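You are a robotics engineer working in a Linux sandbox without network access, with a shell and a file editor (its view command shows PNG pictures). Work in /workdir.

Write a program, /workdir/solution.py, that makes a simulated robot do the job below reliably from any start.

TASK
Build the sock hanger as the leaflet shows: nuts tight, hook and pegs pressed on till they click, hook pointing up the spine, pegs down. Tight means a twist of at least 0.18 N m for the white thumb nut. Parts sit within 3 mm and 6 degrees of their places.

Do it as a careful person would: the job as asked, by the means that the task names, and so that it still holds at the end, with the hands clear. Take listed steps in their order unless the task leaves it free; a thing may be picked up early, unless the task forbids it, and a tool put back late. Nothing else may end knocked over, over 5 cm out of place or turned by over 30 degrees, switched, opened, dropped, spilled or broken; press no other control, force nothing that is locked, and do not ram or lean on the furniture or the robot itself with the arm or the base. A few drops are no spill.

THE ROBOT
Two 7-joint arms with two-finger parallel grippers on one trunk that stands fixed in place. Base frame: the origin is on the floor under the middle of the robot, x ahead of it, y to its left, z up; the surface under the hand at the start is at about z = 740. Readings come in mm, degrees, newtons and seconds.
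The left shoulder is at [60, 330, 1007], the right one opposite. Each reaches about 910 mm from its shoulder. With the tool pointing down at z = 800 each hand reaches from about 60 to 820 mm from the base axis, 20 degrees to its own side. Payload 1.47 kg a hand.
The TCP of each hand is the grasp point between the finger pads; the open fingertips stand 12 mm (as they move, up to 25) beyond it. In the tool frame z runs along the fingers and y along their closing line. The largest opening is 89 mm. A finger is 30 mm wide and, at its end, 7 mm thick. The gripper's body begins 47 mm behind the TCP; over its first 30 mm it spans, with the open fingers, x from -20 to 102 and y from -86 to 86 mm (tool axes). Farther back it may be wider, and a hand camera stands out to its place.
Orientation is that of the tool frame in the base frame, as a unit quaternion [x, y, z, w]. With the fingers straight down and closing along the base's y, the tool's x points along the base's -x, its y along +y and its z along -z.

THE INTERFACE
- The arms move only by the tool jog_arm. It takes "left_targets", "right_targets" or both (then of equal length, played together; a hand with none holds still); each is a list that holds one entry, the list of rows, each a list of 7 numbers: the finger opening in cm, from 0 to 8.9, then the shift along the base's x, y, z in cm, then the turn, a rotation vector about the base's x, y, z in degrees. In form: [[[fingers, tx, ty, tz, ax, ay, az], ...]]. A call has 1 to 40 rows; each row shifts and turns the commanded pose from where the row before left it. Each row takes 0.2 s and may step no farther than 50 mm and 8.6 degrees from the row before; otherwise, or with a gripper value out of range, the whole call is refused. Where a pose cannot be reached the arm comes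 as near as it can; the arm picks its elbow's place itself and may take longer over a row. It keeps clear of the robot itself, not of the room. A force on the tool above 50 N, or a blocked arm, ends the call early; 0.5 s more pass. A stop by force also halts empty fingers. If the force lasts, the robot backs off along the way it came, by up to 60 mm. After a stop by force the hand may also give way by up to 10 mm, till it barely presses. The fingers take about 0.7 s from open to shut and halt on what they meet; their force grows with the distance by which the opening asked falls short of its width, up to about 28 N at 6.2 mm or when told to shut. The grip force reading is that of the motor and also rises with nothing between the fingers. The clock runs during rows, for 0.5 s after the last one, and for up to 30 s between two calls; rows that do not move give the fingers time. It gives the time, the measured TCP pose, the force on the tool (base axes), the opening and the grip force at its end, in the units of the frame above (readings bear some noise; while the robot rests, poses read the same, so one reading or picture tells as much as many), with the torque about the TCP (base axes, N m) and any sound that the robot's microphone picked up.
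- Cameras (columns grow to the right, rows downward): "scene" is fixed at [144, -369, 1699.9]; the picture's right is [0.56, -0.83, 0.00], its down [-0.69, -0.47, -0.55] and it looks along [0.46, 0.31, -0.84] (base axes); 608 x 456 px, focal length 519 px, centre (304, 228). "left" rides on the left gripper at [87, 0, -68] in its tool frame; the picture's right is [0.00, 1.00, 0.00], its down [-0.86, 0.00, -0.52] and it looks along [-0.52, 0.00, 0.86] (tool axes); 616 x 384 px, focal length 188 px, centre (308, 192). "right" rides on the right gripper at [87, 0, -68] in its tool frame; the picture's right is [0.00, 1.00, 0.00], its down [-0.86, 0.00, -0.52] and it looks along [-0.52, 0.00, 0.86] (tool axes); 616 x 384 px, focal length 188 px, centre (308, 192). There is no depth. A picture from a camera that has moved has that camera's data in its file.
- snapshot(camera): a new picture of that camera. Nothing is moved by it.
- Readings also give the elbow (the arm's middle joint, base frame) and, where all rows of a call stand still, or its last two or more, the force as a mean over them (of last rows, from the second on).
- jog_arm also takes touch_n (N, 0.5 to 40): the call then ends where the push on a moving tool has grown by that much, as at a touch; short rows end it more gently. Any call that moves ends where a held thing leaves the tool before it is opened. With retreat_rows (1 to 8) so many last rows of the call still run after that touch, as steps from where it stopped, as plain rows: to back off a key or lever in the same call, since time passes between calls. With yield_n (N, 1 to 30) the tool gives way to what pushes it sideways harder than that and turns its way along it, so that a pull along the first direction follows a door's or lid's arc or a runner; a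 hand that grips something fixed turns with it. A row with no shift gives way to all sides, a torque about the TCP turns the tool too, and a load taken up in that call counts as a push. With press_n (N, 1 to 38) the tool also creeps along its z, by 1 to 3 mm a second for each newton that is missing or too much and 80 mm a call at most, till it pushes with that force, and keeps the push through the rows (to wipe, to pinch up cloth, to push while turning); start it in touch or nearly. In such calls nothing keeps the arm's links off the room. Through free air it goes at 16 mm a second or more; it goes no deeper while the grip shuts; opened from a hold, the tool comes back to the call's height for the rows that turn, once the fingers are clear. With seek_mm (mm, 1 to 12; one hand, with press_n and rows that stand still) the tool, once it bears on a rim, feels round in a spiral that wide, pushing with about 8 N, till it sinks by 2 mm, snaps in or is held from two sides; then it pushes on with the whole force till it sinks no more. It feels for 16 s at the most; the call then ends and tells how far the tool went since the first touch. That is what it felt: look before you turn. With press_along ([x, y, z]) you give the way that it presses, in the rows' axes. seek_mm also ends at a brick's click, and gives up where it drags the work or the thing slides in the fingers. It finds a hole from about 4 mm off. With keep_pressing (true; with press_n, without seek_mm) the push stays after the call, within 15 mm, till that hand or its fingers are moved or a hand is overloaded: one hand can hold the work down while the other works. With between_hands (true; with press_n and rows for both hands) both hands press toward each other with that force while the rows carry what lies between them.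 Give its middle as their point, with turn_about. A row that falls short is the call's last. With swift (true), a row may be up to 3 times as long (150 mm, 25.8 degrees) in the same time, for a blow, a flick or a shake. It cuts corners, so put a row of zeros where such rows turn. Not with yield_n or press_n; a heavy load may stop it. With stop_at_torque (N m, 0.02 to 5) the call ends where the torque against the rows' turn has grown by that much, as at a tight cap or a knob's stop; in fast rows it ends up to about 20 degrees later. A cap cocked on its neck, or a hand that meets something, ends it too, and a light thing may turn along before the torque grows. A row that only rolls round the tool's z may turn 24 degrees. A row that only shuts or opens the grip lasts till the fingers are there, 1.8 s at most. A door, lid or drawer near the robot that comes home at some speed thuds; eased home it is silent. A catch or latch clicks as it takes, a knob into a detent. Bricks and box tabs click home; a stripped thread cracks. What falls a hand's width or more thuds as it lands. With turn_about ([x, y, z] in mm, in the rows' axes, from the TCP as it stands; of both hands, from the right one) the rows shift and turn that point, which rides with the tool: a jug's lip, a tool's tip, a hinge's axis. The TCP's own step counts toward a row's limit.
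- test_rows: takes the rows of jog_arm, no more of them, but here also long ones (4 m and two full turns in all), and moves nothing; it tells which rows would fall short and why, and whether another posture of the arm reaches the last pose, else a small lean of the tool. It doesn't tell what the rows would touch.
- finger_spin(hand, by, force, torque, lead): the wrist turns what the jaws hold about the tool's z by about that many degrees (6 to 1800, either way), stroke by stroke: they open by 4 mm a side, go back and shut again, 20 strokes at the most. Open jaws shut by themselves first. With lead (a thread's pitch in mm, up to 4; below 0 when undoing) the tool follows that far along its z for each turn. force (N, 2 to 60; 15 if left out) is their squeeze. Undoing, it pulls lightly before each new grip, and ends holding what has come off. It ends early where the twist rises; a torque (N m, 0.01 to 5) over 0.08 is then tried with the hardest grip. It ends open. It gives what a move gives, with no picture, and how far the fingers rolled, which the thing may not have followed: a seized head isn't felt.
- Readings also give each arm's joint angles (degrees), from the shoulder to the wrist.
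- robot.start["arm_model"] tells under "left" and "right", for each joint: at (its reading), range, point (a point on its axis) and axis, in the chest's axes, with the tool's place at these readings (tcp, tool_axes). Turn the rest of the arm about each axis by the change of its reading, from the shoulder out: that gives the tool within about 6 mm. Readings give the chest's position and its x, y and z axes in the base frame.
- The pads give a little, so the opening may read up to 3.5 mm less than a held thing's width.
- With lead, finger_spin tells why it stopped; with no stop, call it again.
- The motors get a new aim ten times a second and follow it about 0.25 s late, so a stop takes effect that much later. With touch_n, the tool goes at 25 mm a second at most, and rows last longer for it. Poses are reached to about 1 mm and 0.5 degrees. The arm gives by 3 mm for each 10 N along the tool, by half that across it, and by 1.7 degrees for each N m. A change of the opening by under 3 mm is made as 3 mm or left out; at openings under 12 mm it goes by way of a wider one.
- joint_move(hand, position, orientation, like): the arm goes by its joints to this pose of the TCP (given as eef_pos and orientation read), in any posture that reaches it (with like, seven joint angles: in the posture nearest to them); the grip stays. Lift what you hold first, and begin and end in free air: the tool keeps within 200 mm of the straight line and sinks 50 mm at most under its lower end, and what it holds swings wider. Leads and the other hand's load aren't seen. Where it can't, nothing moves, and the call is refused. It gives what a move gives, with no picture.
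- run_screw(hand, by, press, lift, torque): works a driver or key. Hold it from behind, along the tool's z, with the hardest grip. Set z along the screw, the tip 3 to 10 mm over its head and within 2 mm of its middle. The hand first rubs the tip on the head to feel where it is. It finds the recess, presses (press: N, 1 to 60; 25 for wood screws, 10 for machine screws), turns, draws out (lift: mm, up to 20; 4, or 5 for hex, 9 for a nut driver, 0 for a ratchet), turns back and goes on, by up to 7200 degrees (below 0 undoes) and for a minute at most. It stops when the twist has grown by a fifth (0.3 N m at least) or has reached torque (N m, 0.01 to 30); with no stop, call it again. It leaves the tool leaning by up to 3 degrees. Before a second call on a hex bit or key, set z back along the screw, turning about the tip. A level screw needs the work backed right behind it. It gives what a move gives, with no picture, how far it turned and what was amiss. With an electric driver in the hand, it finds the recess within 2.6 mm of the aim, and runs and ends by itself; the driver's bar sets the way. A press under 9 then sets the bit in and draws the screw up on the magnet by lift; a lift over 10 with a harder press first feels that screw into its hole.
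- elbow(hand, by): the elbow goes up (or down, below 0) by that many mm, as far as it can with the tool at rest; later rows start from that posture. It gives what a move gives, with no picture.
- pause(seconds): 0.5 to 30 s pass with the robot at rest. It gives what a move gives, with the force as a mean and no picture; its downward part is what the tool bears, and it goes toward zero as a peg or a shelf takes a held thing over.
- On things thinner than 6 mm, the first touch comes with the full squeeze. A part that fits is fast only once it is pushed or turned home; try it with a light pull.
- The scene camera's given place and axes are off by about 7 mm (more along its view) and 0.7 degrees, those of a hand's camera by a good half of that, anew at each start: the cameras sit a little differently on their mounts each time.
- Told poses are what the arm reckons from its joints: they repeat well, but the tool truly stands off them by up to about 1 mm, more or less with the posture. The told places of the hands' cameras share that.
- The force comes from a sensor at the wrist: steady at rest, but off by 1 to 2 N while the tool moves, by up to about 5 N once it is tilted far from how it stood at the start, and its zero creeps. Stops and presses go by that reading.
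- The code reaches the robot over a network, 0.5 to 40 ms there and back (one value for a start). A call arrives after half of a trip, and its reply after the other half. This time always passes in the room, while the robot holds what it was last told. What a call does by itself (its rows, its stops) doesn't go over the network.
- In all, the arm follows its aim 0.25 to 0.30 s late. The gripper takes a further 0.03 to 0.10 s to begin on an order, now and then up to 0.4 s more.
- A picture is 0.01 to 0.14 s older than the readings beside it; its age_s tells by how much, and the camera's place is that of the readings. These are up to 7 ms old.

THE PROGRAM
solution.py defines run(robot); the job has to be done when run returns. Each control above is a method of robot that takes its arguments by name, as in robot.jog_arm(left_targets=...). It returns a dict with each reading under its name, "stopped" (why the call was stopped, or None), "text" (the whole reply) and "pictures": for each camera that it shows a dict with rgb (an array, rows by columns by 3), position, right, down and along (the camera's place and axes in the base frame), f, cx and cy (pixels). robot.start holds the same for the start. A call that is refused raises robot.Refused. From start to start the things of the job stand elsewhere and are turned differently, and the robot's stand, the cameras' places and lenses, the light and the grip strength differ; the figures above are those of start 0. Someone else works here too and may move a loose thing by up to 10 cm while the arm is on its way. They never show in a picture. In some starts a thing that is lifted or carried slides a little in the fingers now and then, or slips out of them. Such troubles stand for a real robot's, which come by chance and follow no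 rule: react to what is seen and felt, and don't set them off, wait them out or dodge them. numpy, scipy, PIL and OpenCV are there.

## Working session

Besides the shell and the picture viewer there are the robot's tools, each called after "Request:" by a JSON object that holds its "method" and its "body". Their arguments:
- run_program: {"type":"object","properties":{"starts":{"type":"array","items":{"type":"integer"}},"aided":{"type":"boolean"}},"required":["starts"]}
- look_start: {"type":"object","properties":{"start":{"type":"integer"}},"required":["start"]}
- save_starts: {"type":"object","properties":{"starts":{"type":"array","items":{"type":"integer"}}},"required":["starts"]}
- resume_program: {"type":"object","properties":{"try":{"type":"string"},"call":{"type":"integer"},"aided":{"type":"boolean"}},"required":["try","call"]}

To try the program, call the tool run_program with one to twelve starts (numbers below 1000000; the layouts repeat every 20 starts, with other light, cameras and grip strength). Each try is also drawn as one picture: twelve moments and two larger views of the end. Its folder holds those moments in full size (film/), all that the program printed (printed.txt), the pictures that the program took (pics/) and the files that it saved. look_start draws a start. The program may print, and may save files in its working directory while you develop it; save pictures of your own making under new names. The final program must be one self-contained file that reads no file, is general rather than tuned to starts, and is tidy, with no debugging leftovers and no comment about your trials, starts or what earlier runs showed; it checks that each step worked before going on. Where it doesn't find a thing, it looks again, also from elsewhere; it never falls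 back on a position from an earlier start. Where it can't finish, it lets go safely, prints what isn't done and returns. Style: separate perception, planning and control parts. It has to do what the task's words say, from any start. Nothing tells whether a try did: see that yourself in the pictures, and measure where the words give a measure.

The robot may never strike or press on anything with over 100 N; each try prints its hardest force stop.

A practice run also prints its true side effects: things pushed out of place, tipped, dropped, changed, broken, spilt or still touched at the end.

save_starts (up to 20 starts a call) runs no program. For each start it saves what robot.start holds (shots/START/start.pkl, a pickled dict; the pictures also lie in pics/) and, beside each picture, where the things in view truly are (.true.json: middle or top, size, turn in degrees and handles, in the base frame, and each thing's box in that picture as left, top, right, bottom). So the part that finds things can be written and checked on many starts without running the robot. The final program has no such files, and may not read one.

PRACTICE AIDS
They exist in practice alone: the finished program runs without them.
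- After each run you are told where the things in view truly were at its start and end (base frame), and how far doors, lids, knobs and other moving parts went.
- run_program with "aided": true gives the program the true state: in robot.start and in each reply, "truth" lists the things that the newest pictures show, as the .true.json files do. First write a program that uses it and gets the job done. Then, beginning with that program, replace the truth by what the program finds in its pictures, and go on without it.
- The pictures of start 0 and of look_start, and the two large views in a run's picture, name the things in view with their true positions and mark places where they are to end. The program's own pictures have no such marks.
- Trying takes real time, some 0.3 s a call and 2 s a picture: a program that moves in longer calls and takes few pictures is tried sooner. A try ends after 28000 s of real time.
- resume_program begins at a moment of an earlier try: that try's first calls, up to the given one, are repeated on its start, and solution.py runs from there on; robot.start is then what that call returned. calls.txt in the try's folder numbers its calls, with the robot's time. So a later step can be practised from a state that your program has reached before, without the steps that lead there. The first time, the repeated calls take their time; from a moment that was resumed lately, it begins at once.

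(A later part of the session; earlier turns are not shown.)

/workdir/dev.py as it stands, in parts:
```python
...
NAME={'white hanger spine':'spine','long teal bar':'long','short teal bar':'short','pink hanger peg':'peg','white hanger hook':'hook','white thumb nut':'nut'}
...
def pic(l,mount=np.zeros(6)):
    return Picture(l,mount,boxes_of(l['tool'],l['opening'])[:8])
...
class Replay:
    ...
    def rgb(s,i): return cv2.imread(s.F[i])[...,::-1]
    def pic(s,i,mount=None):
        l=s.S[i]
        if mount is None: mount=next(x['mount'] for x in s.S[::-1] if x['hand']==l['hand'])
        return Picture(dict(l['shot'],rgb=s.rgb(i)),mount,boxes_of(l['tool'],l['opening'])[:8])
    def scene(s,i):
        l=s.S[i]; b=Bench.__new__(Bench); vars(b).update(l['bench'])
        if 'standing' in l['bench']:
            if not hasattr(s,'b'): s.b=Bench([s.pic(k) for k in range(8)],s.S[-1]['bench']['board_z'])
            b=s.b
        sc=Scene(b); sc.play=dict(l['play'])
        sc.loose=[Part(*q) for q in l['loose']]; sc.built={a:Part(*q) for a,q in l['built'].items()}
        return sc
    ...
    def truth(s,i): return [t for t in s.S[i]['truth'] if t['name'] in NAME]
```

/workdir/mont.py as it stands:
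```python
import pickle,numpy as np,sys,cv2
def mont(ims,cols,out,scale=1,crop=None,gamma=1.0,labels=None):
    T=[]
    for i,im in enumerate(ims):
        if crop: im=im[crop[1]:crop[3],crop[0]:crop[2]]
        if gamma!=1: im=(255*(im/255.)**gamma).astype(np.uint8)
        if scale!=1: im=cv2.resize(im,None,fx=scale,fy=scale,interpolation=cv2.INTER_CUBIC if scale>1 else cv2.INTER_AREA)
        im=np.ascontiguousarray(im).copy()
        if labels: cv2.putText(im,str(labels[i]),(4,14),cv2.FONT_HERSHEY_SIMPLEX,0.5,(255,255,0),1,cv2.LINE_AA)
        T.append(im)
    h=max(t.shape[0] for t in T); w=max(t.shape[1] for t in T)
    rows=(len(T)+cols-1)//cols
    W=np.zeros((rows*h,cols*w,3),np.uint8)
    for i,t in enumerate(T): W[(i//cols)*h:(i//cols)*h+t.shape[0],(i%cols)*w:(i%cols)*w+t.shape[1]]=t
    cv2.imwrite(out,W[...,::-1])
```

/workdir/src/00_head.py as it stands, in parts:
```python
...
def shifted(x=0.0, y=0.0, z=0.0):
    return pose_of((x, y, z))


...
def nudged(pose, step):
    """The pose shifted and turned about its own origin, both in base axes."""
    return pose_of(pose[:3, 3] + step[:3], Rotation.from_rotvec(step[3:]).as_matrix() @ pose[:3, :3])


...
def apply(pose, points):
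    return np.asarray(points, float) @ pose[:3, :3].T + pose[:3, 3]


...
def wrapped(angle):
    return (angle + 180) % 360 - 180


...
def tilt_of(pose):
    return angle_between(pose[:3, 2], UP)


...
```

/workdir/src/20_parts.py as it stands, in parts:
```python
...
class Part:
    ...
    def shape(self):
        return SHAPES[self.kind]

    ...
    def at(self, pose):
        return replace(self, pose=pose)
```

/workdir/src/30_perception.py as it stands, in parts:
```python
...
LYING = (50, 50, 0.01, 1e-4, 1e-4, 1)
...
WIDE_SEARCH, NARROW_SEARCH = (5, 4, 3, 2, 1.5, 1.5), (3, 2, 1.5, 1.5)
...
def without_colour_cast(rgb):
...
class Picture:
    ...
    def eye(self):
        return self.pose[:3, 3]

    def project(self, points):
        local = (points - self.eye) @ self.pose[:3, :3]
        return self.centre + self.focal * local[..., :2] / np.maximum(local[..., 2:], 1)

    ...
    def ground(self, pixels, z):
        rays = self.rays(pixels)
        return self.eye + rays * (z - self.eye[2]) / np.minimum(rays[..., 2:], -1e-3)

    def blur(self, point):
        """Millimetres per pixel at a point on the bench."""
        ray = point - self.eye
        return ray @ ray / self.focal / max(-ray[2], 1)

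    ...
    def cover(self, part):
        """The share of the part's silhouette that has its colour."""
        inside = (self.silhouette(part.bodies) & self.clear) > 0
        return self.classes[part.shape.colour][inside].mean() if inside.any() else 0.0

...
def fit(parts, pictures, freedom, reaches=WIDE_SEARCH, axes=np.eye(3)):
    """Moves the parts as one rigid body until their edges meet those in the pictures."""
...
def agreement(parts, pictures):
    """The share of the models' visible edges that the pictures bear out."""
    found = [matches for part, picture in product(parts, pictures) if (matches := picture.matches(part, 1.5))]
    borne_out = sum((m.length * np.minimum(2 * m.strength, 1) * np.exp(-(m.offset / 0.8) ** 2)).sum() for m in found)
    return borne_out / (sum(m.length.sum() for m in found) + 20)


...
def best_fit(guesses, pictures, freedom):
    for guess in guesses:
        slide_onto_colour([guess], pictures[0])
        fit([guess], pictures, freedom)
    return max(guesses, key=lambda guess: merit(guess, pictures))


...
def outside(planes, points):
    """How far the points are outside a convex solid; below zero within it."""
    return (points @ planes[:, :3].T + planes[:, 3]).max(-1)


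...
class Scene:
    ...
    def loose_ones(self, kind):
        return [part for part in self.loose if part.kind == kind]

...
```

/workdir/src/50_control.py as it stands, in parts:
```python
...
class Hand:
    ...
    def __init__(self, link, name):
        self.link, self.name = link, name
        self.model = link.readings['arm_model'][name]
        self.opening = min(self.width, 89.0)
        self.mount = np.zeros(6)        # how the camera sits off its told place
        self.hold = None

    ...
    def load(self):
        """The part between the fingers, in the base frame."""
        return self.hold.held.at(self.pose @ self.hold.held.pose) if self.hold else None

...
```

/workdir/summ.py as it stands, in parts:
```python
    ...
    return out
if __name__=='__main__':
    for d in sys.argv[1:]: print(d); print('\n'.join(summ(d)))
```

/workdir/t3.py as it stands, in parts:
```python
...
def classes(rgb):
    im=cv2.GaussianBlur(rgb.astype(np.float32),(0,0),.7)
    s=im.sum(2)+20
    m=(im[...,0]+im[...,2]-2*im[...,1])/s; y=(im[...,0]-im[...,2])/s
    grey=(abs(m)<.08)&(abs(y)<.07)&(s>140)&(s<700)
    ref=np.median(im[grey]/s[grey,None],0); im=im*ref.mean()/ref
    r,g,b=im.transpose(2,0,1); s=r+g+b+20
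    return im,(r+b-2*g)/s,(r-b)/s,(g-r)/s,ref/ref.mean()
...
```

```bash
cd /workdir; cat > t21.py <<'EOF'
from dev import *
import sys
for d in sorted(glob.glob('runs/020_start*')):
    R=Replay(d); out=[]; last=None
    for i,l in enumerate(R.S):
        if not l['built'] or len(l['built'])<3: continue
        T={NAME[t['name']]:t for t in R.truth(i)}
        if not all(k in T for k in ('spine','long','short')): continue
        n=len(l['built'])
        if n!=last: out.append(f'|{n}:'); last=n
        out[-1]+=f"{wrapped(T['long']['yaw']-T['spine']['yaw']):.0f}"
    print(d[5:],' '.join(out))
EOF
python3 t21.py; grep -n "finger_spin" runs/020_start3/trace.txt | cut -c1-250; sed -n '/> build ( nut of the short/,$p' runs/020_start15/trace.txt | grep -v "jog_arm\|joint_move" | cut -c1-200 | head -90
```

```text
020_start0 |3:000 |4:00111 |5:11111 |6:111 |7:011 |8:111 |9:111 |10:111 |11:0100 |12:1111 |13:1111111 |14:1111111 |15:0111111111111111111111 |16:0 |15:0000 |16:011111111
020_start12 |3:0000 |4:00222 |5:23222 |6:333 |7:322 |8:222 |9:222 |10:333 |11:2222222 |12:3333333 |13:222 |14:2222222 |15:3333333 |16:322332222
020_start15 |3:000000 |4:0011111111111111111111 |5:112222222222222222222222222222222222
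020_start16 |3:000 |4:00222 |5:33222 |6:333333 |7:3333 |8:3333 |9:3 |8:332 |9:333 |10:233 |11:333333 |12:322 |13:3333 |14:3222 |15:33333333333 |16:222222333333
020_start17 |3:000 |4:00000 |5:00000 |6:000 |7:000 |8:100000 |9:100 |10:011 |11:011 |12:111 |13:00000000 |14:000000 |15:000000000 |16:00
020_start18 |3:000 |4:00000 |5:00000 |6:000 |7:000 |8:111 |9:000000 |10:000000 |11:000 |12:0000000 |13:0000000000000000000 |14:0000000 |15:0111111 |16:000
020_start3 |3:-1-1-1 |4:00222 |5:22222 |6:322 |7:333 |8:222 |9:233333 |10:222 |11:322 |12:222 |13:222 |14:2222222 |15:222 |16:222222222
020_start4 |3:-1-1-1 |4:00111 |5:111111 |6:111 |7:211 |8:111 |9:111 |10:211 |11:111 |12:111111 |13:1222 |14:1111111 |15:2222222 |16:111112211
020_start5 |3:-1-1-1 |4:01-1-1-1-1 |5:00-1-1-1-1-1-1-1-1 |6:-1-1-1 |7:-1-1-1 |8:-1-1-1 |9:-1-1-1 |10:-100 |11:-2-3-3 |12:-3-2-2 |13:-2-3-3-3 |14:-2-2-2-2 |15:-1-1-1-1 |16:-1-1-1-1-1-1-1-2-2-2-2-2-1-1-1-1-1-1-1-1-2-2-2-2-1-1-1-1-1-1-1
020_start6 |3:-1-1-1 |4:-10111 |5:22111 |6:222 |7:111 |8:111 |9:222 |10:111 |11:-2-1-1 |12:-1-1-1 |13:-1-2-2-2 |14:-2-2-2-2-2-2-2 |15:-2-2-2-2-2-2-2 |16:-2-2-2-2-2-1-1-1-1-1-1
020_start7 |3:000 |4:00222 |5:222222 |6:2222 |7:333 |8:322 |9:222 |10:322 |11:322 |12:3222 |13:2222222 |14:2222 |15:3333 |16:222222222222222222222222222
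020_start8 |3:000 |4:00333333 |5:22222 |6:222 |7:333 |8:333 |9:333 |10:322222 |11:333333 |12:333333 |13:333 |14:2333333 |15:2222222 |16:333222222
315:  334.9       #150 finger_spin left 0 {'by': 1080, 'force': 15, 'torque': 0.25, 'lead': 1.25} [495.7,9.0,795.7] F [0.0,0.3,-0.1] w 41.2 q [-2,35,42,109,-30,48,-160]    1080.0
316:  394.5       #151 finger_spin left 0 {'by': 1080, 'force': 15, 'torque': 0.25, 'lead': 1.25} [495.8,8.5,794.3] F [0.1,0.5,0.0] w 40.9 q [-6,37,47,109,-36,49,-167]    910.0
317:  418.5       #152 finger_spin left 0 {'by': 1080, 'force': 15, 'torque': 0.25, 'lead': 1.25} [496.3,8.5,793.6] F [0.0,0.4,0.0] w 40.9 q [4,32,35,110,-26,45,-106]  the twist at the wrist rose to the torque asked for  134.0
378:  539.3       #182 finger_spin left 0 {'by': 1080, 'force': 15, 'torque': 0.25, 'lead': 1.25} [585.5,2.5,797.6] F [0.0,0.4,0.1] w 40.9 q [3,47,38,87,-32,57,-162]    1080.0
379:  598.8       #183 finger_spin left 0 {'by': 1080, 'force': 15, 'torque': 0.25, 'lead': 1.25} [586.2,2.6,795.3] F [0.2,0.4,0.1] w 40.9 q [2,48,40,88,-35,56,-160]    900.0
380:  630.7       #184 finger_spin left 0 {'by': 1080, 'force': 15, 'torque': 0.25, 'lead': 1.25} [586.5,2.6,795.4] F [0.1,0.6,0.1] w 40.9 q [25,40,9,89,-7,51,-4]  the twist at the wrist rose to the torque asked for  183.0
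  429.5 > build ( nut of the short bar)
  429.5   = next_part ( nut of the short bar [556.0,0.0,750.7,-90.3] ) -> (<nut [639,238,760] y173 t0> [586.6,-1.1,764.7,-89.7]) 
  429.5   > take ( <nut [639,238,760] y173 t0> [586.6,-1.1,764.7,-89.7])
  431.6     > swing_to (left [497.7,-0.6,870.1]f205p-0)
  433.1     < swing_to  -> None 
  439.3     #160 picture 37 left
  439.3     > examine ( <nut [639,238,760] y81 t0> )
  439.3     < examine  -> None <nut [639,238,760] y170 t0> err[-0.0,-0.9,0.7,0.0]tt0 agr0.71
  439.3     > grasp (left <hold left g10 [639.0,238.1,780.9]f50p0 c-0.6 fits>)
  442.5       = feel_toward (left [639.0,238.1,780.9]f50p0) -> 0.14 
  444.9     ! grasp the left hand was stopped in row 3 (left hand): the held thing left the tool; the commanded pose is now the measured one
  444.9   ! take the left hand was stopped in row 3 (left hand): the held thing left the tool; the commanded pose is now the measured one
  444.9 ! build the left hand was stopped in row 3 (left hand): the held thing left the tool; the commanded pose is now the measured one
  444.9 > recover ()
  444.9   #165 picture 38 left
  444.9   scene  +<nut [606,256,760] y176 t0> err[-4.2,0.4,-4.3,0.0]tt97
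  444.9 < recover  -> None 
  444.9 > build ( nut of the short bar)
  444.9   = next_part ( nut of the short bar [556.0,0.0,750.7,-90.3] ) -> (<nut [606,256,760] y176 t0> [586.6,-1.1,764.7,-89.7]) 
  444.9   > take ( <nut [606,256,760] y176 t0> [586.6,-1.1,764.7,-89.7])
  447.8     #167 picture 39 left
  447.8     > examine ( <nut [610,257,760] y163 t0> )
  447.8       > aim_at ( [609.89,257.03,759.75] )
  451.7       < aim_at  -> left 
  451.7       #169 picture 40 left
  451.7       > aim_at ( [609.89,257.03,759.75] )
  455.4       < aim_at  -> left 
  455.4       #171 picture 41 left
  455.4       = find_attitude ( <nut [613,255,763] y118 t89> (  )) -> True merit1.33
  455.4     < examine  -> None <nut [613,255,763] y118 t89> err[0.0,-0.8,0.5,0.0]tt90 agr0.52
  461.7     #173 picture 42 left
  461.7     scene  -<nut [613,255,763] y118 t89>
  461.7   < take  -> None 
  461.7   = next_part ( nut of the short bar [556.0,0.0,750.7,-90.3] ) -> (None None) 
  461.7   > search_for ( nut)
  466.2     #175 picture 43 left
  466.2     scene  +<nut [613,257,760] y-3 t0> err[0.1,0.6,-3.3,0.0]tt90
  466.2   < search_for  -> None 
  466.2   = next_part ( nut of the short bar [556.0,0.0,750.7,-90.3] ) -> (<nut [613,257,760] y-3 t0> [586.6,-1.1,764.7,-89.7]) 
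  466.2   > take ( <nut [613,257,760] y-3 t0> [586.6,-1.1,764.7,-89.7])
  467.5     > swing_to (left [420.5,285.3,1010.1]f-0p25)
  468.9     < swing_to  -> None 
  471.5     #179 picture 44 left
  471.5     > examine ( <nut [613,257,760] y-3 t0> )
  471.5       > aim_at ( [613.12,256.65,759.75] )
  474.2       < aim_at  -> left 
  474.2       #181 picture 45 left
  474.2       > aim_at ( [613.12,256.65,759.75] )
  478.7       < aim_at  -> left 
  478.7       #183 picture 46 left
  478.7       = find_attitude ( <nut [613,255,763] y117 t91> (  )) -> True merit1.06
  478.7     < examine  -> None <nut [613,255,763] y117 t91> err[0.5,-1.1,0.5,0.0]tt90 agr0.56
  487.7     #185 picture 47 left
  487.7     scene  -<nut [613,255,763] y117 t91>
  487.7   < take  -> None 
  487.7   = next_part ( nut of the short bar [556.0,0.0,750.7,-90.3] ) -> (None None) 
  487.7   > search_for ( nut)
  492.1     #187 picture 48 left
  492.1     scene  +<nut [613,257,760] y-3 t0> err[-0.3,0.8,-3.3,0.0]tt90
  492.1   < search_for  -> None 
  492.1   = next_part ( nut of the short bar [556.0,0.0,750.7,-90.3] ) -> (<nut [613,257,760] y-3 t0> [586.6,-1.1,764.7,-89.7]) 
  492.1   > take ( <nut [613,257,760] y-3 t0> [586.6,-1.1,764.7,-89.7])
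  495.2     #189 picture 49 left
  495.2     > examine ( <nut [610,256,760] y-175 t0> )
  495.2       > aim_at ( [609.85,256.06,759.75] )
  500.2       < aim_at  -> left 
  500.2       #191 picture 50 left
  500.2       > aim_at ( [609.85,256.06,759.75] )
  501.3         > swing_to (left [563.7,323.9,841.7]f262p-25)
  502.6         < swing_to  -> None 
  506.2       < aim_at  -> left 
  506.2       #195 picture 51 left
  506.2       = find_attitude ( <nut [614,255,764] y120 t91> (  )) -> True merit1.14
  506.2     < examine  -> None <nut [614,255,764] y120 t91> err[0.5,-1.2,0.9,0.0]tt90 agr0.59
  512.6     #197 picture 52 left
  512.6     scene  -<nut [614,255,764] y120 t91>
  512.6   < take  -> None 
  512.6   = next_part ( nut of the short bar [556.0,0.0,750.7,-90.3] ) -> (None None) 
  512.6   > search_for ( nut)
  517.1     #199 picture 53 left
  517.1     scene  +<nut [614,255,760] y0 t0> err[0.7,-0.7,-3.3,0.0]tt90
  517.1   < search_for  -> None 
  517.1   = next_part ( nut of the short bar [556.0,0.0,750.7,-90.3] ) -> (<nut [614,255,760] y0 t0> [586.6,-1.1,764.7,-89.7]) 
  517.1   > take ( <nut [614,255,760] y0 t0> [586.6,-1.1,764.7,-89.7])
  520.6     #201 picture 54 left
  520.6     > examine ( <nut [612,259,760] y174 t0> )
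  520.6     < examine  -> None <nut [612,259,760] y-98 t0> err[-1.4,2.8,-3.3,0.0]tt90 agr0.55
  520.6     > grasp (left <hold left g7 [611.6,258.8,780.9]f-83p0 c-0.6 fits>)
  523.8       = feel_toward (left [611.6,258.8,780.9]f-83p0) -> -0.16 
  525.9     < grasp  -> None 
```

```bash
cd /workdir; grep -n -A2 "> square_up" runs/020_start12/trace.txt | head -3 | cut -c1-150; cat > t22.py <<'EOF'
from dev import *
import pickle
M=pickle.load(open(sorted(glob.glob('shots/*/start.pkl'))[0],'rb'))['arm_model']
print(M['left'].keys(), np.array(M['left']['point']), np.array(M['left']['axis']), M['left']['range'])
def joints_xyz(model,angles):
    pose=np.eye(4); out=[]
    for point,axis,change in zip(np.array(model['point']),np.array(model['axis']),np.subtract(angles,model['at'])):
        out.append(apply(pose,point)+(0,0,1007))
        pose=pose@nudged(shifted(*point),np.r_[0,0,0,axis*np.radians(change)])@shifted(*-point)
    return np.array(out)
if __name__=='__main__':
  for s in (5,7,16,18,0,3,4,17):
    R=Replay(f'020_start{s}'); b=R.scene(len(R.S)-1).bench
    print(s,[np.round(w[0],2) for w in b.walls])
  for q in ([46,-41,-30,145,-21,73,37],[56,-40,-36,143,-23,72,35],[42,-45,-26,146,-19,76,27],[42.2,-14.4,-4.4,111.9,-1.1,82.4,-141.8]):
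    print(q); print(joints_xyz(M['left'],q)[2:].round().tolist())
EOF
python3 t22.py; grep -h "blocked" runs/020_start{7,16,18}/trace.txt | grep jog_arm | cut -c1-130 | awk 'NR%2==1'
```

```text
1113: 1158.6 > square_up ()
1114- 1161.0   #510 jog_arm right 9  [500.6,-32.3,847.2] F [0.8,0.1,-0.5] w 60.1 q [61,22,-29,112,14,49,26]    
1115- 1161.0   #511 picture 90 right
dict_keys(['at', 'range', 'point', 'axis', 'slides', 'tcp', 'tool_axes']) [[ 60.  330.    0. ]
 [ 60.  330.    0. ]
 [  6.2 378.8 283.8]
 [ 46.4 347.7 296.8]
 [322.3 132.7 328.6]
 [322.3 132.7 328.6]
 [382.1  85.7 231.7]] [[ 0.    0.   -1.  ]
 [ 0.67  0.74  0.  ]
 [ 0.18 -0.17 -0.97]
 [ 0.62  0.79 -0.02]
 [-0.78  0.61  0.13]
 [ 0.62  0.79 -0.  ]
 [-0.    0.    1.  ]] [[-175.0, 175.0], [-116.0, 118.0], [-175.0, 175.0], [-3.0, 181.0], [-175.0, 175.0], [-95.0, 178.0], [-175.0, 175.0]]
5 [array([  0.01,   1.  ,  -0.  , 657.22]), array([ -0.01,  -1.  ,  -0.  , 572.37])]
7 [array([  0.,   1.,  -0., 657.]), array([ -0.,  -1.,  -0., 570.])]
16 [array([  0.01,   1.  ,  -0.  , 652.61]), array([ -0.01,  -1.  ,  -0.  , 576.61])]
18 [array([ -0.,   1.,  -0., 657.]), array([  0.,  -1.,  -0., 567.])]
0 [array([  0.,   1.,  -0., 558.]), array([ -0.,  -1.,  -0., 666.])]
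3 [array([  0.,   1.,  -0., 558.]), array([ -0.,  -1.,  -0., 672.])]
4 [array([ -0.01,   1.  ,  -0.  , 475.69]), array([  0.01,  -1.  ,  -0.  , 762.01])]
17 [array([  0.,   1.,  -0., 462.]), array([ -0.,  -1.,  -0., 771.])]
[46, -41, -30, 145, -21, 73, 37]
[[-74.0, 468.0, 1228.0], [-31.0, 462.0, 1258.0], [288.0, 318.0, 1227.0], [288.0, 318.0, 1227.0], [356.0, 283.0, 1130.0]]
[56, -40, -36, 143, -23, 72, 35]
[[-45.0, 486.0, 1231.0], [-2.0, 476.0, 1259.0], [304.0, 306.0, 1224.0], [304.0, 306.0, 1224.0], [367.0, 262.0, 1128.0]]
[42, -45, -26, 146, -19, 76, 27]
[[-94.0, 469.0, 1214.0], [-54.0, 463.0, 1248.0], [269.0, 324.0, 1240.0], [269.0, 324.0, 1240.0], [337.0, 289.0, 1144.0]]
[42.2, -14.4, -4.4, 111.9, -1.1, 82.4, -141.8]
[[6.0, 379.0, 1291.0], [46.0, 348.0, 1304.0], [322.0, 133.0, 1336.0], [322.0, 133.0, 1336.0], [382.0, 86.0, 1239.0]]
  676.5     #223 jog_arm left 16  [337.0,290.0,993.1] F [0.3,0.0,0.1] w 0.0 q [44,-46,-28,146,-20,77,28]  stopped in row 15 (left 
 1114.0   #499 jog_arm left 12  [339.1,284.1,990.7] F [0.2,0.1,-0.2] w 0.0 q [46,-45,-28,146,-21,77,30]  stopped in row 11 (left h
 1126.2   #507 jog_arm left 12  [350.2,269.3,982.5] F [0.4,0.2,-0.2] w 0.0 q [50,-43,-31,145,-22,74,32]  stopped in row 10 (left h
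 1141.5   #515 jog_arm left 12  [351.2,270.8,983.2] F [0.4,0.5,-0.6] w 0.0 q [48,-41,-29,145,-21,74,31]  stopped in row 10 (left h
 1155.9   #523 jog_arm left 12  [342.0,276.8,986.8] F [0.3,-0.8,-0.3] w 0.0 q [45,-43,-27,146,-19,75,29]  stopped in row 10 (left 
 1226.8   #561 jog_arm left 12  [335.2,291.9,995.6] F [0.3,0.5,-0.1] w 0.0 q [44,-47,-28,146,-20,77,28]  stopped in row 11 (left h
  816.2     #304 jog_arm left 14  [336.0,292.2,994.5] F [-0.4,-0.4,0.1] w 0.0 q [44,-47,-28,146,-20,77,28]  stopped in row 13 (lef
  150.9     #78 jog_arm left 13  [335.4,295.8,992.8] F [-0.2,0.0,0.2] w 0.0 q [41,-46,-26,146,-19,77,27]  stopped in row 12 (left 
 1330.1 #607 jog_arm left 12  [338.7,285.5,993.1] F [-1.0,-0.3,-0.3] w 0.0 q [46,-46,-28,146,-20,77,30]  stopped in row 11 (left h
```

```bash
cd /workdir; cat > t23.py <<'EOF'
from dev import *
R=Replay('020_start15'); ims=[]
for i in (39,40,41,42,47,52,54):
    p=R.pic(i); c=p.project(np.array([613.,256,763])).astype(int); rgb=R.rgb(i)
    x0,y0=max(c[0]-45,0),max(c[1]-45,0)
    a=rgb[y0:y0+90,x0:x0+90].copy(); w=(p.classes['white']*200+p.clear*55)[y0:y0+90,x0:x0+90].astype(np.uint8)
    im=np.vstack([a,np.dstack([w]*3)]); ims.append(cv2.resize(im,(200,400),interpolation=cv2.INTER_CUBIC))
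    print(i,round(p.blur(np.array([613.,256,763])),2))
cv2.imwrite('v/nut15.png',np.hstack(ims)[...,::-1])
EOF
python3 t23.py
```

```text
39 0.98
40 0.81
41 1.05
42 1.09
47 1.09
52 1.1
54 1.05
```

View /workdir/v/nut15.png

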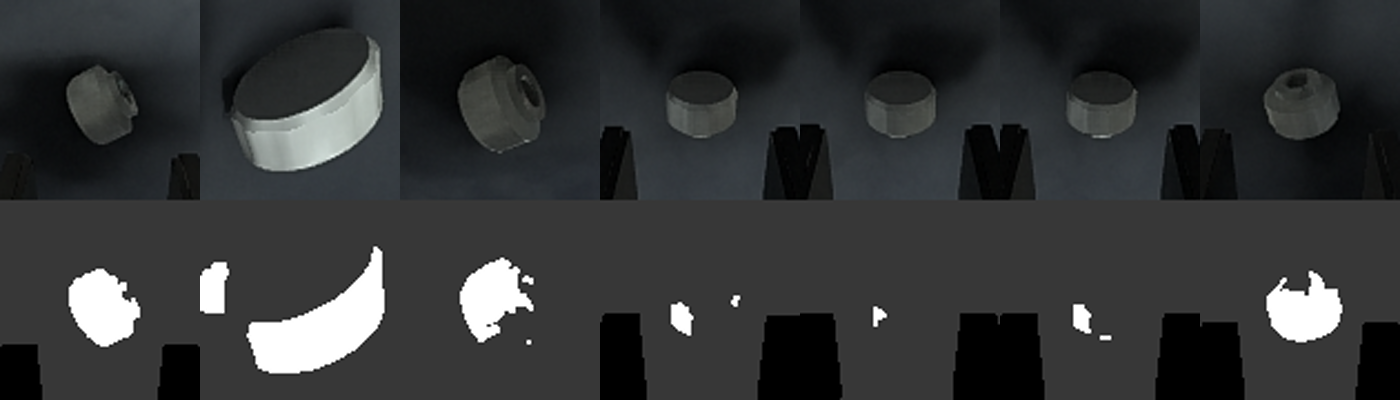

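```bash
cd /workdir; cat > t24.py <<'EOF'
from dev import *
R=Replay('020_start15')
for i in (39,40,42,52,54):
    p=R.pic(i); q=Part('nut',R.S[43]['loose'][-1][1]); 
    c=p.project(np.array([613.,256,763])).astype(int); raw=R.rgb(i).astype(np.float32); rgb=without_colour_cast(raw)
    f=lambda im,dx,dy: im[c[1]+dy-2:c[1]+dy+3,c[0]+dx-2:c[0]+dx+3].mean((0,1)).round()
    print(i,'cast',(rgb.mean((0,1))/raw.mean((0,1))).round(2),'nut',f(rgb,0,-5),f(rgb,0,7),'board',f(rgb,-35,0),f(rgb,35,0),f(rgb,0,35),f(rgb,0,-35))
# board hue over all runs
for d in sorted(glob.glob('runs/0[12][06]_start*')):
    R=Replay(d); out=[]
    for i in (20,25,30):
        p=R.pic(i); rgb=without_colour_cast(R.rgb(i).astype(np.float32)); b=R.scene(i).bench
        P=p.ground(np.dstack(np.meshgrid(np.arange(616.),np.arange(384.))),b.board_z)
        m=(outside(b.board,P)<-20)&(p.clear>0)&(sum(p.classes.values())==0); w=(p.classes['white']&p.clear>0)&(outside(b.board,P)<-20)
        out.append(f"{np.median(rgb[m],0).round()} w{np.median(rgb[w],0).round() if w.any() else 0}")
    print(d[5:],*out)
EOF
python3 t24.py
```

```text
39 cast [1.09 0.99 0.93] nut [81. 77. 67.] [72. 68. 59.] board [15. 15. 15.] [39. 39. 39.] [25. 25. 26.] [63. 62. 61.]
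40 cast [1.07 0.99 0.95] nut [43. 42. 40.] [165. 162. 151.] board [25. 26. 28.] [140. 137. 126.] [57. 59. 61.] [29. 29. 31.]
42 cast [1.08 0.99 0.94] nut [36. 34. 32.] [77. 74. 68.] board [46. 46. 47.] [46. 46. 47.] [57. 57. 59.] [21. 22. 22.]
52 cast [1.08 0.99 0.94] nut [34. 32. 30.] [77. 74. 68.] board [47. 47. 48.] [46. 46. 46.] [57. 57. 59.] [21. 21. 22.]
54 cast [1.08 0.99 0.94] nut [44. 43. 38.] [66. 63. 57.] board [28. 29. 29.] [22. 22. 23.] [20. 20. 21.] [34. 35. 36.]Traceback (most recent call last):
  File "/workdir/t24.py", line 10, in <module>
    R=Replay(d); out=[]
  File "/workdir/dev.py", line 42, in __init__
    s.d=d if d.startswith('runs') else sorted(glob.glob(f'runs/*{d}'))[-1]; s.S=pickle.load(open(s.d+'/shots.pkl','rb'))
                                                                                            ~~~~^^^^^^^^^^^^^^^^^^^^^^^
FileNotFoundError: [Errno 2] No such file or directory: 'runs/010_start0/shots.pkl'
```

```bash
cd /workdir; cat > t24.py <<'EOF'
from dev import *
R=Replay('020_start15')
for i in (42,47,52,54):
    p=R.pic(i); sc=R.scene(i); q=sc.loose_ones('nut')[0]; t=best_fit([copy(q)],[p],LYING); u=copy(q); fit([u],[p],LYING,NARROW_SEARCH)
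    print(i,q.examined,round(tilt_of(q.pose)),'as is',round(p.cover(q),2),round(agreement([q],[p]),2),'best_fit',round(p.cover(t),2),round(agreement([t],[p]),2),(t.middle-q.middle).round(1),'narrow',round(agreement([u],[p]),2),(u.middle-q.middle).round(1))
    for dx in (40,-40):
        e=q.at(shifted(y=dx)@q.pose); fit([e],[p],LYING,NARROW_SEARCH); print('   empty',round(agreement([e],[p]),2))
EOF
python3 t24.py; for s in 0 3 4 5 6 7 8 12 16 17 18; do python3 summ.py runs/020_start$s | grep "nut\|!!" | sed 's/spin[0-9.]*//g; s/ J//g' | cut -c1-170; done | grep -v "blocked\|was stopped in row.*the arm"
```

```text
42 True 89 as is 0.14 0.65 best_fit 0.15 0.09 [ -6.6 -19.2  -0. ] narrow 0.72 [ 0.1 -0.4 -0. ]
   empty 0.01
   empty 0.04
47 True 91 as is 0.04 0.58 best_fit 0.0 0.03 [21.8 -8.3 -0. ] narrow 0.62 [-0.3  0.   0. ]
   empty 0.03
   empty 0.04
52 True 91 as is 0.11 0.52 best_fit 0.11 0.07 [ -5.5 -18.5  -0. ] narrow 0.6 [-0.3  0.3  0. ]
   empty 0.01
   empty 0.01
54 False 0 as is 0.64 0.1 best_fit 0.77 0.56 [-2.2  3.4 -0. ] narrow 0.49 [-1.7  2.5  0. ]
   empty 0.11
   empty 0.01
254 nut long: Lg5 SEEK    fr[-2.9,1.3,-0.1]
461 nut short: Lg8 SEEK    fr[2.3,0.5,-0.4]
1096 peg 6 long: att1/1.67 Rg1p30~ !!the fingers met something on their way down
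1117 peg 6 long: att0/1.57 Rg1p-30~ !!the fingers met something on their way down
1143 peg 6 long: att1/1.68 Rg1p42~ !!the fingers met something on their way down
1167 peg 6 long: att1/1.67 Rg1p30~ fr[-5.7,4.4,-0.2] Rg0 d[0.4,0.1,-0.2]t0.4a.53 SEEK mf(3.14 2.13) !!the part does not lie right in its seat fr[2.3,-1.6,1.3]
223 nut long: Lg8 SEEK fr[0.9,4.3,-0.6]   
425 nut short: Lg2 fr[1.5,-3.5,-0.7] SEEK   
241 nut long: Lg8 SEEK    fr[2.6,-1.6,-0.4]
446 nut short: Lg9 SEEK    fr[2.3,-1.6,-0.6]
229 nut long: Lg9 SEEK fr[0.3,2.4,-0.7]   
435 nut short: Lg7p15~ Lg8 SEEK    fr[-2.7,2.5,1.8]
1042 peg 6 long: Rg0p15~ Rg0 d[0.7,-0.3,-0.3]t0.2a.51 mf(1.46 0.35) click@23.8 SW{short:0.00 long:-1.64} [0.0, -1.0] !!the left hand was stopped in row 10 (left hand): th
317 nut long: Lg6    fr[3.2,1.2,-0.6]
504 nut short: Lg2 fr[-0.0,-3.3,-0.2]   
1096 peg 6 long: att0/1.85 Rg0p15~ Rg0 d[-0.2,0.5,-0.0]t0.4a.54 mf(1.44 0.64) click@22.8 SWNone [0.0, -2.0] !!the hanger is not to be seen fr[-0.1,0.2,-2.1] SW{short:0.18
223 nut long: Lg9 SEEK    fr[2.3,0.1,-0.8]
431 nut short: Lg4 fr[-0.2,-3.7,-0.0]   
1046 peg 6 long: Rg0~ Rg0 d[0.2,-0.9,0.1]t0.4a.55 SEEK mf(1.72 0.36) click@25.9 SW{short:-0.28 long:1.36} [1.0, 2.0] !!the left hand was stopped in row 11 (left hand): th
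279 nut long: Lg7   
474 nut short: Lg9 !!the fingers did not close on the part
488 nut short: SEARCH Lg1 fr[2.4,-1.4,-2.2]    fr[3.7,-1.0,-1.1]
933 peg 2 long: Rg0 !!the part has shifted in the fingers
982 peg 3 long: Rg0 !!the part has shifted in the fingers
237 nut long: Lg3   
429 nut short: Lg2 fr[0.6,-2.7,-0.7]    fr[3.4,1.0,-0.7]
91 e: Lg10~ Lg9~ Rg0 !!the right hand was stopped in row 16 (right hand): the held th
195 long: Lg0 d[-0.7,-0.2,0.3]t0.3a.61 !!the seat is not to be seen or not free
257 nut long: Lg5 SEEK   
449 nut short: Lg7 fr[0.5,-4.5,-0.4] SEEK   
703 peg 1 short: Rg0 !!the right hand was stopped in row 10 (right hand): the held th
816 peg 3 short: Rg0 d[0.8,-0.0,-0.3]t1.1a.50 SEEK mf(0.57 5.43) !!the part does not lie right in its seat
1138 peg 6 long: att87/1.33 Rg3~ att94/1.36 Rg1~ Rg0 d[0.7,-0.3,-0.6]t1.1a.45 mf(1.28 0.55) click@35.5 SW{short:-1.62 long:1.27} [-1.0, 2.0] !!the left hand was stopped i
222 nut long: Lg4    fr[4.7,-1.4,-1.6]
407 nut short: Lg0   
1037 peg 6 long: !!the left hand falls short
170 short: Rg0~ Lg0 !!the left hand was stopped in row 8 (left hand): the held thing
284 nut long: Lg2   
476 nut short: Lg0    fr[4.1,-1.2,-1.5]
1014 peg 4 long: Rg0~ !!the right hand was stopped in row 3 (right hand): the held thi
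1023 peg 4 long: att164/1.30 Rg0p-15~ Rg0~ !!the right hand was stopped in row 9 (right hand): the held thi
```

```bash
cd /workdir; grep -h "finger_spin" runs/020_start15/trace.txt | sed -n 4,5p | cut -c1-300; grep -h "< examine.*<nut" runs/020_start*/trace.txt runs/016_start*/trace.txt | sed 's/.*err//' | tr '\n' ' '; echo; sed -n '/> build ( peg 6 of the long/,$p' runs/020_start0/trace.txt | grep -v "joint_move\|swing_to" | cut -c1-190 | sed -n 1,40p
```

```text
  600.8       #224 finger_spin left 0 {'by': 1080, 'force': 15, 'torque': 0.25, 'lead': 1.25} [577.4,-12.6,798.7] F [0.5,0.1,-0.3] w 13.3 q [32,40,2,88,-2,52,-63]  it turns too hard, or the strokes slip, at about 0.16 N m  218.0
  627.2       #240 finger_spin left 0 {'by': 1080, 'force': 15, 'torque': 0.25, 'lead': 1.25} [576.9,-14.1,801.3] F [0.2,0.0,-0.1] w 0.0 q [39,40,-6,88,5,52,-3]  the jaws are shut, and hold nothing  0.0
[-0.3,-0.7,0.3,0.0]tt0 agr0.70 [-0.4,-1.5,0.3,0.0]tt0 agr0.74 [0.2,0.4,0.1,0.0]tt0 agr0.72 [-0.4,1.0,0.1,0.0]tt0 agr0.72 [0.3,0.8,0.1,0.0]tt0 agr0.70 [0.1,-1.4,0.5,0.0]tt0 agr0.56 [0.4,-1.3,0.5,0.0]tt0 agr0.68 [-0.0,-0.9,0.7,0.0]tt0 agr0.71 [0.0,-0.8,0.5,0.0]tt90 agr0.52 [0.5,-1.1,0.5,0.0]tt90 agr0.56 [0.5,-1.2,0.9,0.0]tt90 agr0.59 [-1.4,2.8,-3.3,0.0]tt90 agr0.55 [-0.1,0.7,-0.5,0.0]tt0 agr0.64 [-0.9,0.5,-0.5,0.0]tt0 agr0.57 [-0.7,0.9,-0.5,0.0]tt0 agr0.63 [-0.3,0.6,-0.5,0.0]tt0 agr0.57 [-0.5,0.6,-0.5,0.0]tt0 agr0.54 [-0.3,1.5,-0.1,0.0]tt0 agr0.64 [-1.0,0.9,-0.1,0.0]tt0 agr0.53 [0.7,-0.5,-0.1,0.0]tt0 agr0.75 [0.7,-0.3,-0.1,0.0]tt0 agr0.78 [0.7,-1.1,-0.1,0.0]tt0 agr0.73 [1.0,-0.8,-0.1,0.0]tt0 agr0.75 [0.5,1.1,0.2,0.0]tt0 agr0.76 [0.5,0.1,0.2,0.0]tt0 agr0.68 [0.0,-0.5,-0.3,0.0]tt0 agr0.74 [-0.1,-1.2,-0.3,0.0]tt0 agr0.73 [-0.3,-0.9,-0.3,0.0]tt0 agr0.74 [1.5,0.8,-0.2,0.0]tt0 agr0.65 [2.0,1.5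,-0.2,0.0]tt0 agr0.62 [2.2,0.7,-0.2,0.0]tt0 agr0.66 [1.3,-0.4,-0.4,0.0]tt0 agr0.65 [0.9,1.0,-0.4,0.0]tt0 agr0.70 [1.2,0.4,-0.4,0.0]tt0 agr0.70 [0.1,1.0,-0.1,0.0]tt0 agr0.64 [-0.5,1.1,-0.1,0.0]tt0 agr0.69 [-0.6,-0.7,-0.3,0.0]tt0 agr0.75 [-1.5,-0.6,-0.3,0.0]tt0 agr0.79 [-0.5,-0.8,-0.3,0.0]tt0 agr0.74 [-0.5,-0.5,-0.3,0.0]tt0 agr0.77 [0.5,-1.7,0.7,0.0]tt0 agr0.55 [0.6,-1.6,0.7,0.0]tt0 agr0.55 [0.1,0.9,-0.5,0.0]tt0 agr0.48 [0.1,1.2,-0.5,0.0]tt0 agr0.57 [-0.0,0.4,-0.3,0.0]tt0 agr0.33 [-0.3,-3.0,5.5,0.0]tt0 agr0.26 [0.4,-2.0,5.5,0.0]tt0 agr0.69 [-0.1,0.4,-0.3,0.0]tt0 agr0.67 [-2.9,2.0,9.3,0.0]tt0 agr0.37 [-6.8,-0.3,-0.8,0.0]tt0 agr0.36 [-3.1,1.9,10.2,0.0]tt0 agr0.40 [-4.4,-0.2,3.7,0.0]tt0 agr0.38 [2.3,0.1,-0.3,0.0]tt180 agr0.33 [-5.1,1.0,2.7,0.0]tt0 agr0.41 [-5.3,0.6,3.6,0.0]tt0 agr0.31 [-4.2,-0.1,3.4,0.0]tt0 agr0.35 [-3.0,2.7,9.4,0.0]tt0 agr0.29 [-0.9,-0.1,-0.3,0.0]tt180 agr0.32 [-1.1,0.1,-0.3,0.0]tt180 agr0.37 [-9.9,-25.6,-4.3,0.0]tt90 agr0.07 [-21.1,-15.4,-4.3,0.0]tt90 agr0.17 [-14.4,-20.4,-4.3,0.0]tt90 agr0.10 [-20.9,-15.8,-4.3,0.0]tt90 agr0.17 [-6.1,-22.2,-4.3,0.0]tt90 agr0.11 [-7.9,-22.6,-4.3,0.0]tt90 agr0.09 [-1.3,-0.9,-1.0,0.0]tt90 agr0.33 [-0.9,-1.2,-1.0,0.0]tt90 agr0.34 [-3.2,10.8,13.7,0.0]tt0 agr0.07 [-0.4,0.6,-0.3,0.0]tt0 agr0.64 [0.5,-0.0,-0.6,0.0]tt0 agr0.48 [-0.6,-1.9,-1.1,0.0]tt49 agr0.42 [-0.7,-2.2,-1.1,0.0]tt49 agr0.56 [0.0,-0.7,-0.6,0.0]tt0 agr0.49 [0.7,1.1,-0.8,0.0]tt0 agr0.61 [0.8,0.4,-0.8,0.0]tt0 agr0.46 [1.7,1.3,-0.8,0.0]tt0 agr0.66 [1.4,0.5,-0.8,0.0]tt0 agr0.52 [0.6,-0.9,-0.7,0.0]tt0 agr0.57 [0.8,-0.5,-1.2,0.0]tt0 agr0.58 [1.0,-0.7,-1.2,0.0]tt0 agr0.54 [0.7,-1.0,-0.7,0.0]tt0 agr0.48 [-0.1,-1.1,0.3,0.0]tt0 agr0.62 [0.1,-1.4,0.3,0.0]tt0 agr0.64 [0.1,-0.9,0.6,0.0]tt0 agr0.49 [0.6,-1.3,0.6,0.0]tt0 agr0.57 [0.7,-2.7,6.1,0.0]tt180 agr0.35 [0.2,-2.8,6.1,0.0]tt180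 agr0.34 [-1.0,-1.6,1.2,0.0]tt180 agr0.47 [-0.8,-1.3,1.2,0.0]tt180 agr0.46 [1.0,-1.8,3.7,0.0]tt180 agr0.38 [0.2,-1.0,3.7,0.0]tt180 agr0.32 [-0.4,-1.9,-0.4,0.0]tt180 agr0.31 [-2.4,6.3,-7.5,0.0]tt180 agr0.32 [-0.4,6.6,-7.5,0.0]tt180 agr0.35 [0.5,-3.2,5.5,0.0]tt180 agr0.31 [0.3,-3.2,5.5,0.0]tt180 agr0.39 [-0.1,0.9,-0.1,0.0]tt0 agr0.68 [-1.0,0.3,-0.1,0.0]tt0 agr0.70 [-0.4,0.9,0.0,0.0]tt0 agr0.59 [-0.8,1.4,-0.8,0.0]tt14 agr0.47 [-0.4,0.9,-0.8,0.0]tt14 agr0.44 [0.0,0.8,0.0,0.0]tt0 agr0.53 [1.2,0.1,3.7,0.0]tt16 agr0.50 [1.2,-0.3,3.7,0.0]tt16 agr0.46 [1.3,0.5,0.8,0.0]tt0 agr0.45 [1.0,-0.4,0.8,0.0]tt0 agr0.54 [0.6,-0.1,-0.4,0.0]tt0 agr0.67 [1.2,0.4,-0.4,0.0]tt0 agr0.46 [1.3,-0.0,-0.4,0.0]tt0 agr0.50 [0.9,0.3,-0.4,0.0]tt0 agr0.71 [-0.7,-0.5,0.1,0.0]tt0 agr0.66 [0.1,0.1,0.1,0.0]tt0 agr0.49 
 1096.1 > build ( peg 6 of the long bar)
 1096.1   = next_part ( peg 6 of the long bar [604.0,-12.0,750.3,-90.0] ) -> (<peg [734,-345,746] y107 t0> [528.7,-140.7,750.3,-88.5]) 
 1096.1   > take ( <peg [734,-345,746] y107 t0> [528.7,-140.7,750.3,-88.5])
 1099.9     #494 jog_arm right 16  [734.3,-345.9,813.0] F [-0.5,-0.9,0.0] w 77.2 q [43,64,-57,78,24,52,70]    
 1099.9     #495 picture 81 right
 1099.9     > examine ( <peg [734,-345,746] y107 t0> )
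 1099.9       > aim_at ( [733.78,-345.03,745.95] )
 1105.2         #496 jog_arm right 23  [652.6,-358.2,825.1] F [-0.6,-0.2,-0.8] w 0.0 q [22,48,-26,76,-2,74,-56]    
 1105.2       < aim_at  -> right 
 1105.2       #497 picture 82 right
 1105.2       > aim_at ( [733.78,-345.03,745.95] )
 1109.6         #498 jog_arm right 19  [720.0,-321.9,820.5] F [0.4,-0.7,-0.6] w 0.0 q [26,54,-40,72,34,66,45]    
 1109.6       < aim_at  -> right 
 1109.6       #499 picture 83 right
 1109.6       = find_attitude ( <peg [734,-345,745] y107 t1> (  )) -> True merit1.67
 1109.6     < examine  -> None <peg [734,-345,745] y107 t1> err[-0.3,0.2,-0.2,0.7]tt0 agr0.63
 1113.0     #500 jog_arm right 8  [734.0,-345.6,811.9] F [-0.3,-0.8,0.0] w 77.2 q [43,63,-55,79,22,51,71]    
 1113.0     #501 picture 84 right
 1113.0     > examine ( <peg [734,-345,745] y107 t1> )
 1113.0     < examine  -> None <peg [734,-345,745] y107 t1> err[-0.2,-0.1,-0.2,0.8]tt0 agr0.67
 1113.0     > grasp (right <hold right g1 [734.2,-345.6,766.0]f-73p30 c9.4 relay>)
 1114.0       #502 jog_arm right 2  [734.2,-345.5,788.0] F [-0.5,-0.8,0.0] w 77.2 q [42,65,-54,79,23,49,72]    
 1115.9         #503 jog_arm right 6 {'touch_n': 4} [735.0,-345.3,771.9] F [-0.4,-0.8,0.6] w 77.2 q [41,66,-53,79,23,48,72]  stopped in row 6 (right hand): the force on the tool changed by a
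 1115.9       = feel_toward (right [734.2,-345.6,766.0]f-73p30) -> 5.94 
 1115.9     ! grasp the fingers met something on their way down
 1115.9   ! take the fingers met something on their way down
 1115.9 ! build the fingers met something on their way down
 1115.9 > recover ()
 1117.0   #504 jog_arm right 3  [734.1,-345.1,818.1] F [-0.4,-0.8,-0.1] w 77.2 q [42,62,-55,79,21,51,71]    
 1117.0   #505 picture 85 right
 1117.0 < recover  -> None 
 1117.0 > build ( peg 6 of the long bar)
 1117.0   = next_part ( peg 6 of the long bar [604.0,-12.0,750.3,-90.0] ) -> (<peg [734,-345,745] y107 t1> [528.7,-140.7,750.3,-88.5]) 
 1117.0   > take ( <peg [734,-345,745] y107 t1> [528.7,-140.7,750.3,-88.5])
 1123.1     #506 jog_arm right 27  [734.8,-345.4,811.8] F [-0.5,-0.9,0.1] w 77.2 q [21,49,-20,79,-19,50,-87]    
 1123.1     #507 picture 86 right
 1123.1     > examine ( <peg [734,-345,745] y107 t1> )
 1123.1       > aim_at ( [733.88,-345.06,745.44] )
 1126.1         #508 jog_arm right 12  [652.1,-358.6,825.1] F [-0.7,-0.3,-0.9] w 0.0 q [21,47,-24,77,-4,73,-55]    
 1126.1       < aim_at  -> right 
```

```bash
cd /workdir; ls runs/020_start5/film | head -3; python3 -c "
import cv2,numpy as np,glob
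ims=[cv2.imread(sorted(glob.glob(f'runs/020_start{s}/film/*'))[k]) for s,k in ((5,6),(17,6),(0,6))]
print([i.shape for i in ims])
cv2.imwrite('v/walls.png',np.hstack([cv2.resize(i,(560,int(560*i.shape[0]/i.shape[1]))) for i in ims]))"; grep -h "jog_arm right.*\[3[23][0-9]\.[0-9],-[23]" runs/020_start17/trace.txt | cut -c1-130 | head -4; python3 -c "
import json,glob
for s in (5,17):
    for f in glob.glob(f'shots/{s}/pics/*scene.true.json'):
        T=json.load(open(f)); T=T if isinstance(T,list) else T.get('things',T)
        print(s,[(t['name'],t.get('centre'),t.get('size')) for t in T if not any(k in t['name'] for k in ('peg','nut','bar','hook','spine'))])"
```

```text
00_0s.png
01_23s.png
02_67s.png
[(400, 640, 3), (400, 640, 3), (400, 640, 3)]
   10.8   #2 jog_arm right 24  [329.3,-298.8,998.9] F [-0.4,0.3,0.1] w 0.0 q [27,-44,-15,147,-11,76,18]    
   69.9     #37 jog_arm right 17  [330.6,-300.0,1000.6] F [-0.1,0.0,0.1] w 0.0 q [12,-42,-5,147,-3,75,10]    
  202.3     #113 jog_arm right 11  [330.0,-299.9,1000.2] F [0.0,0.0,0.3] w 0.0 q [43,-48,-28,146,-21,80,28]    
  407.4     #153 jog_arm right 15  [328.6,-299.9,1000.1] F [-0.2,0.0,0.5] w 0.0 q [43,-48,-27,146,-20,79,28]    
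5 []
17 []
```

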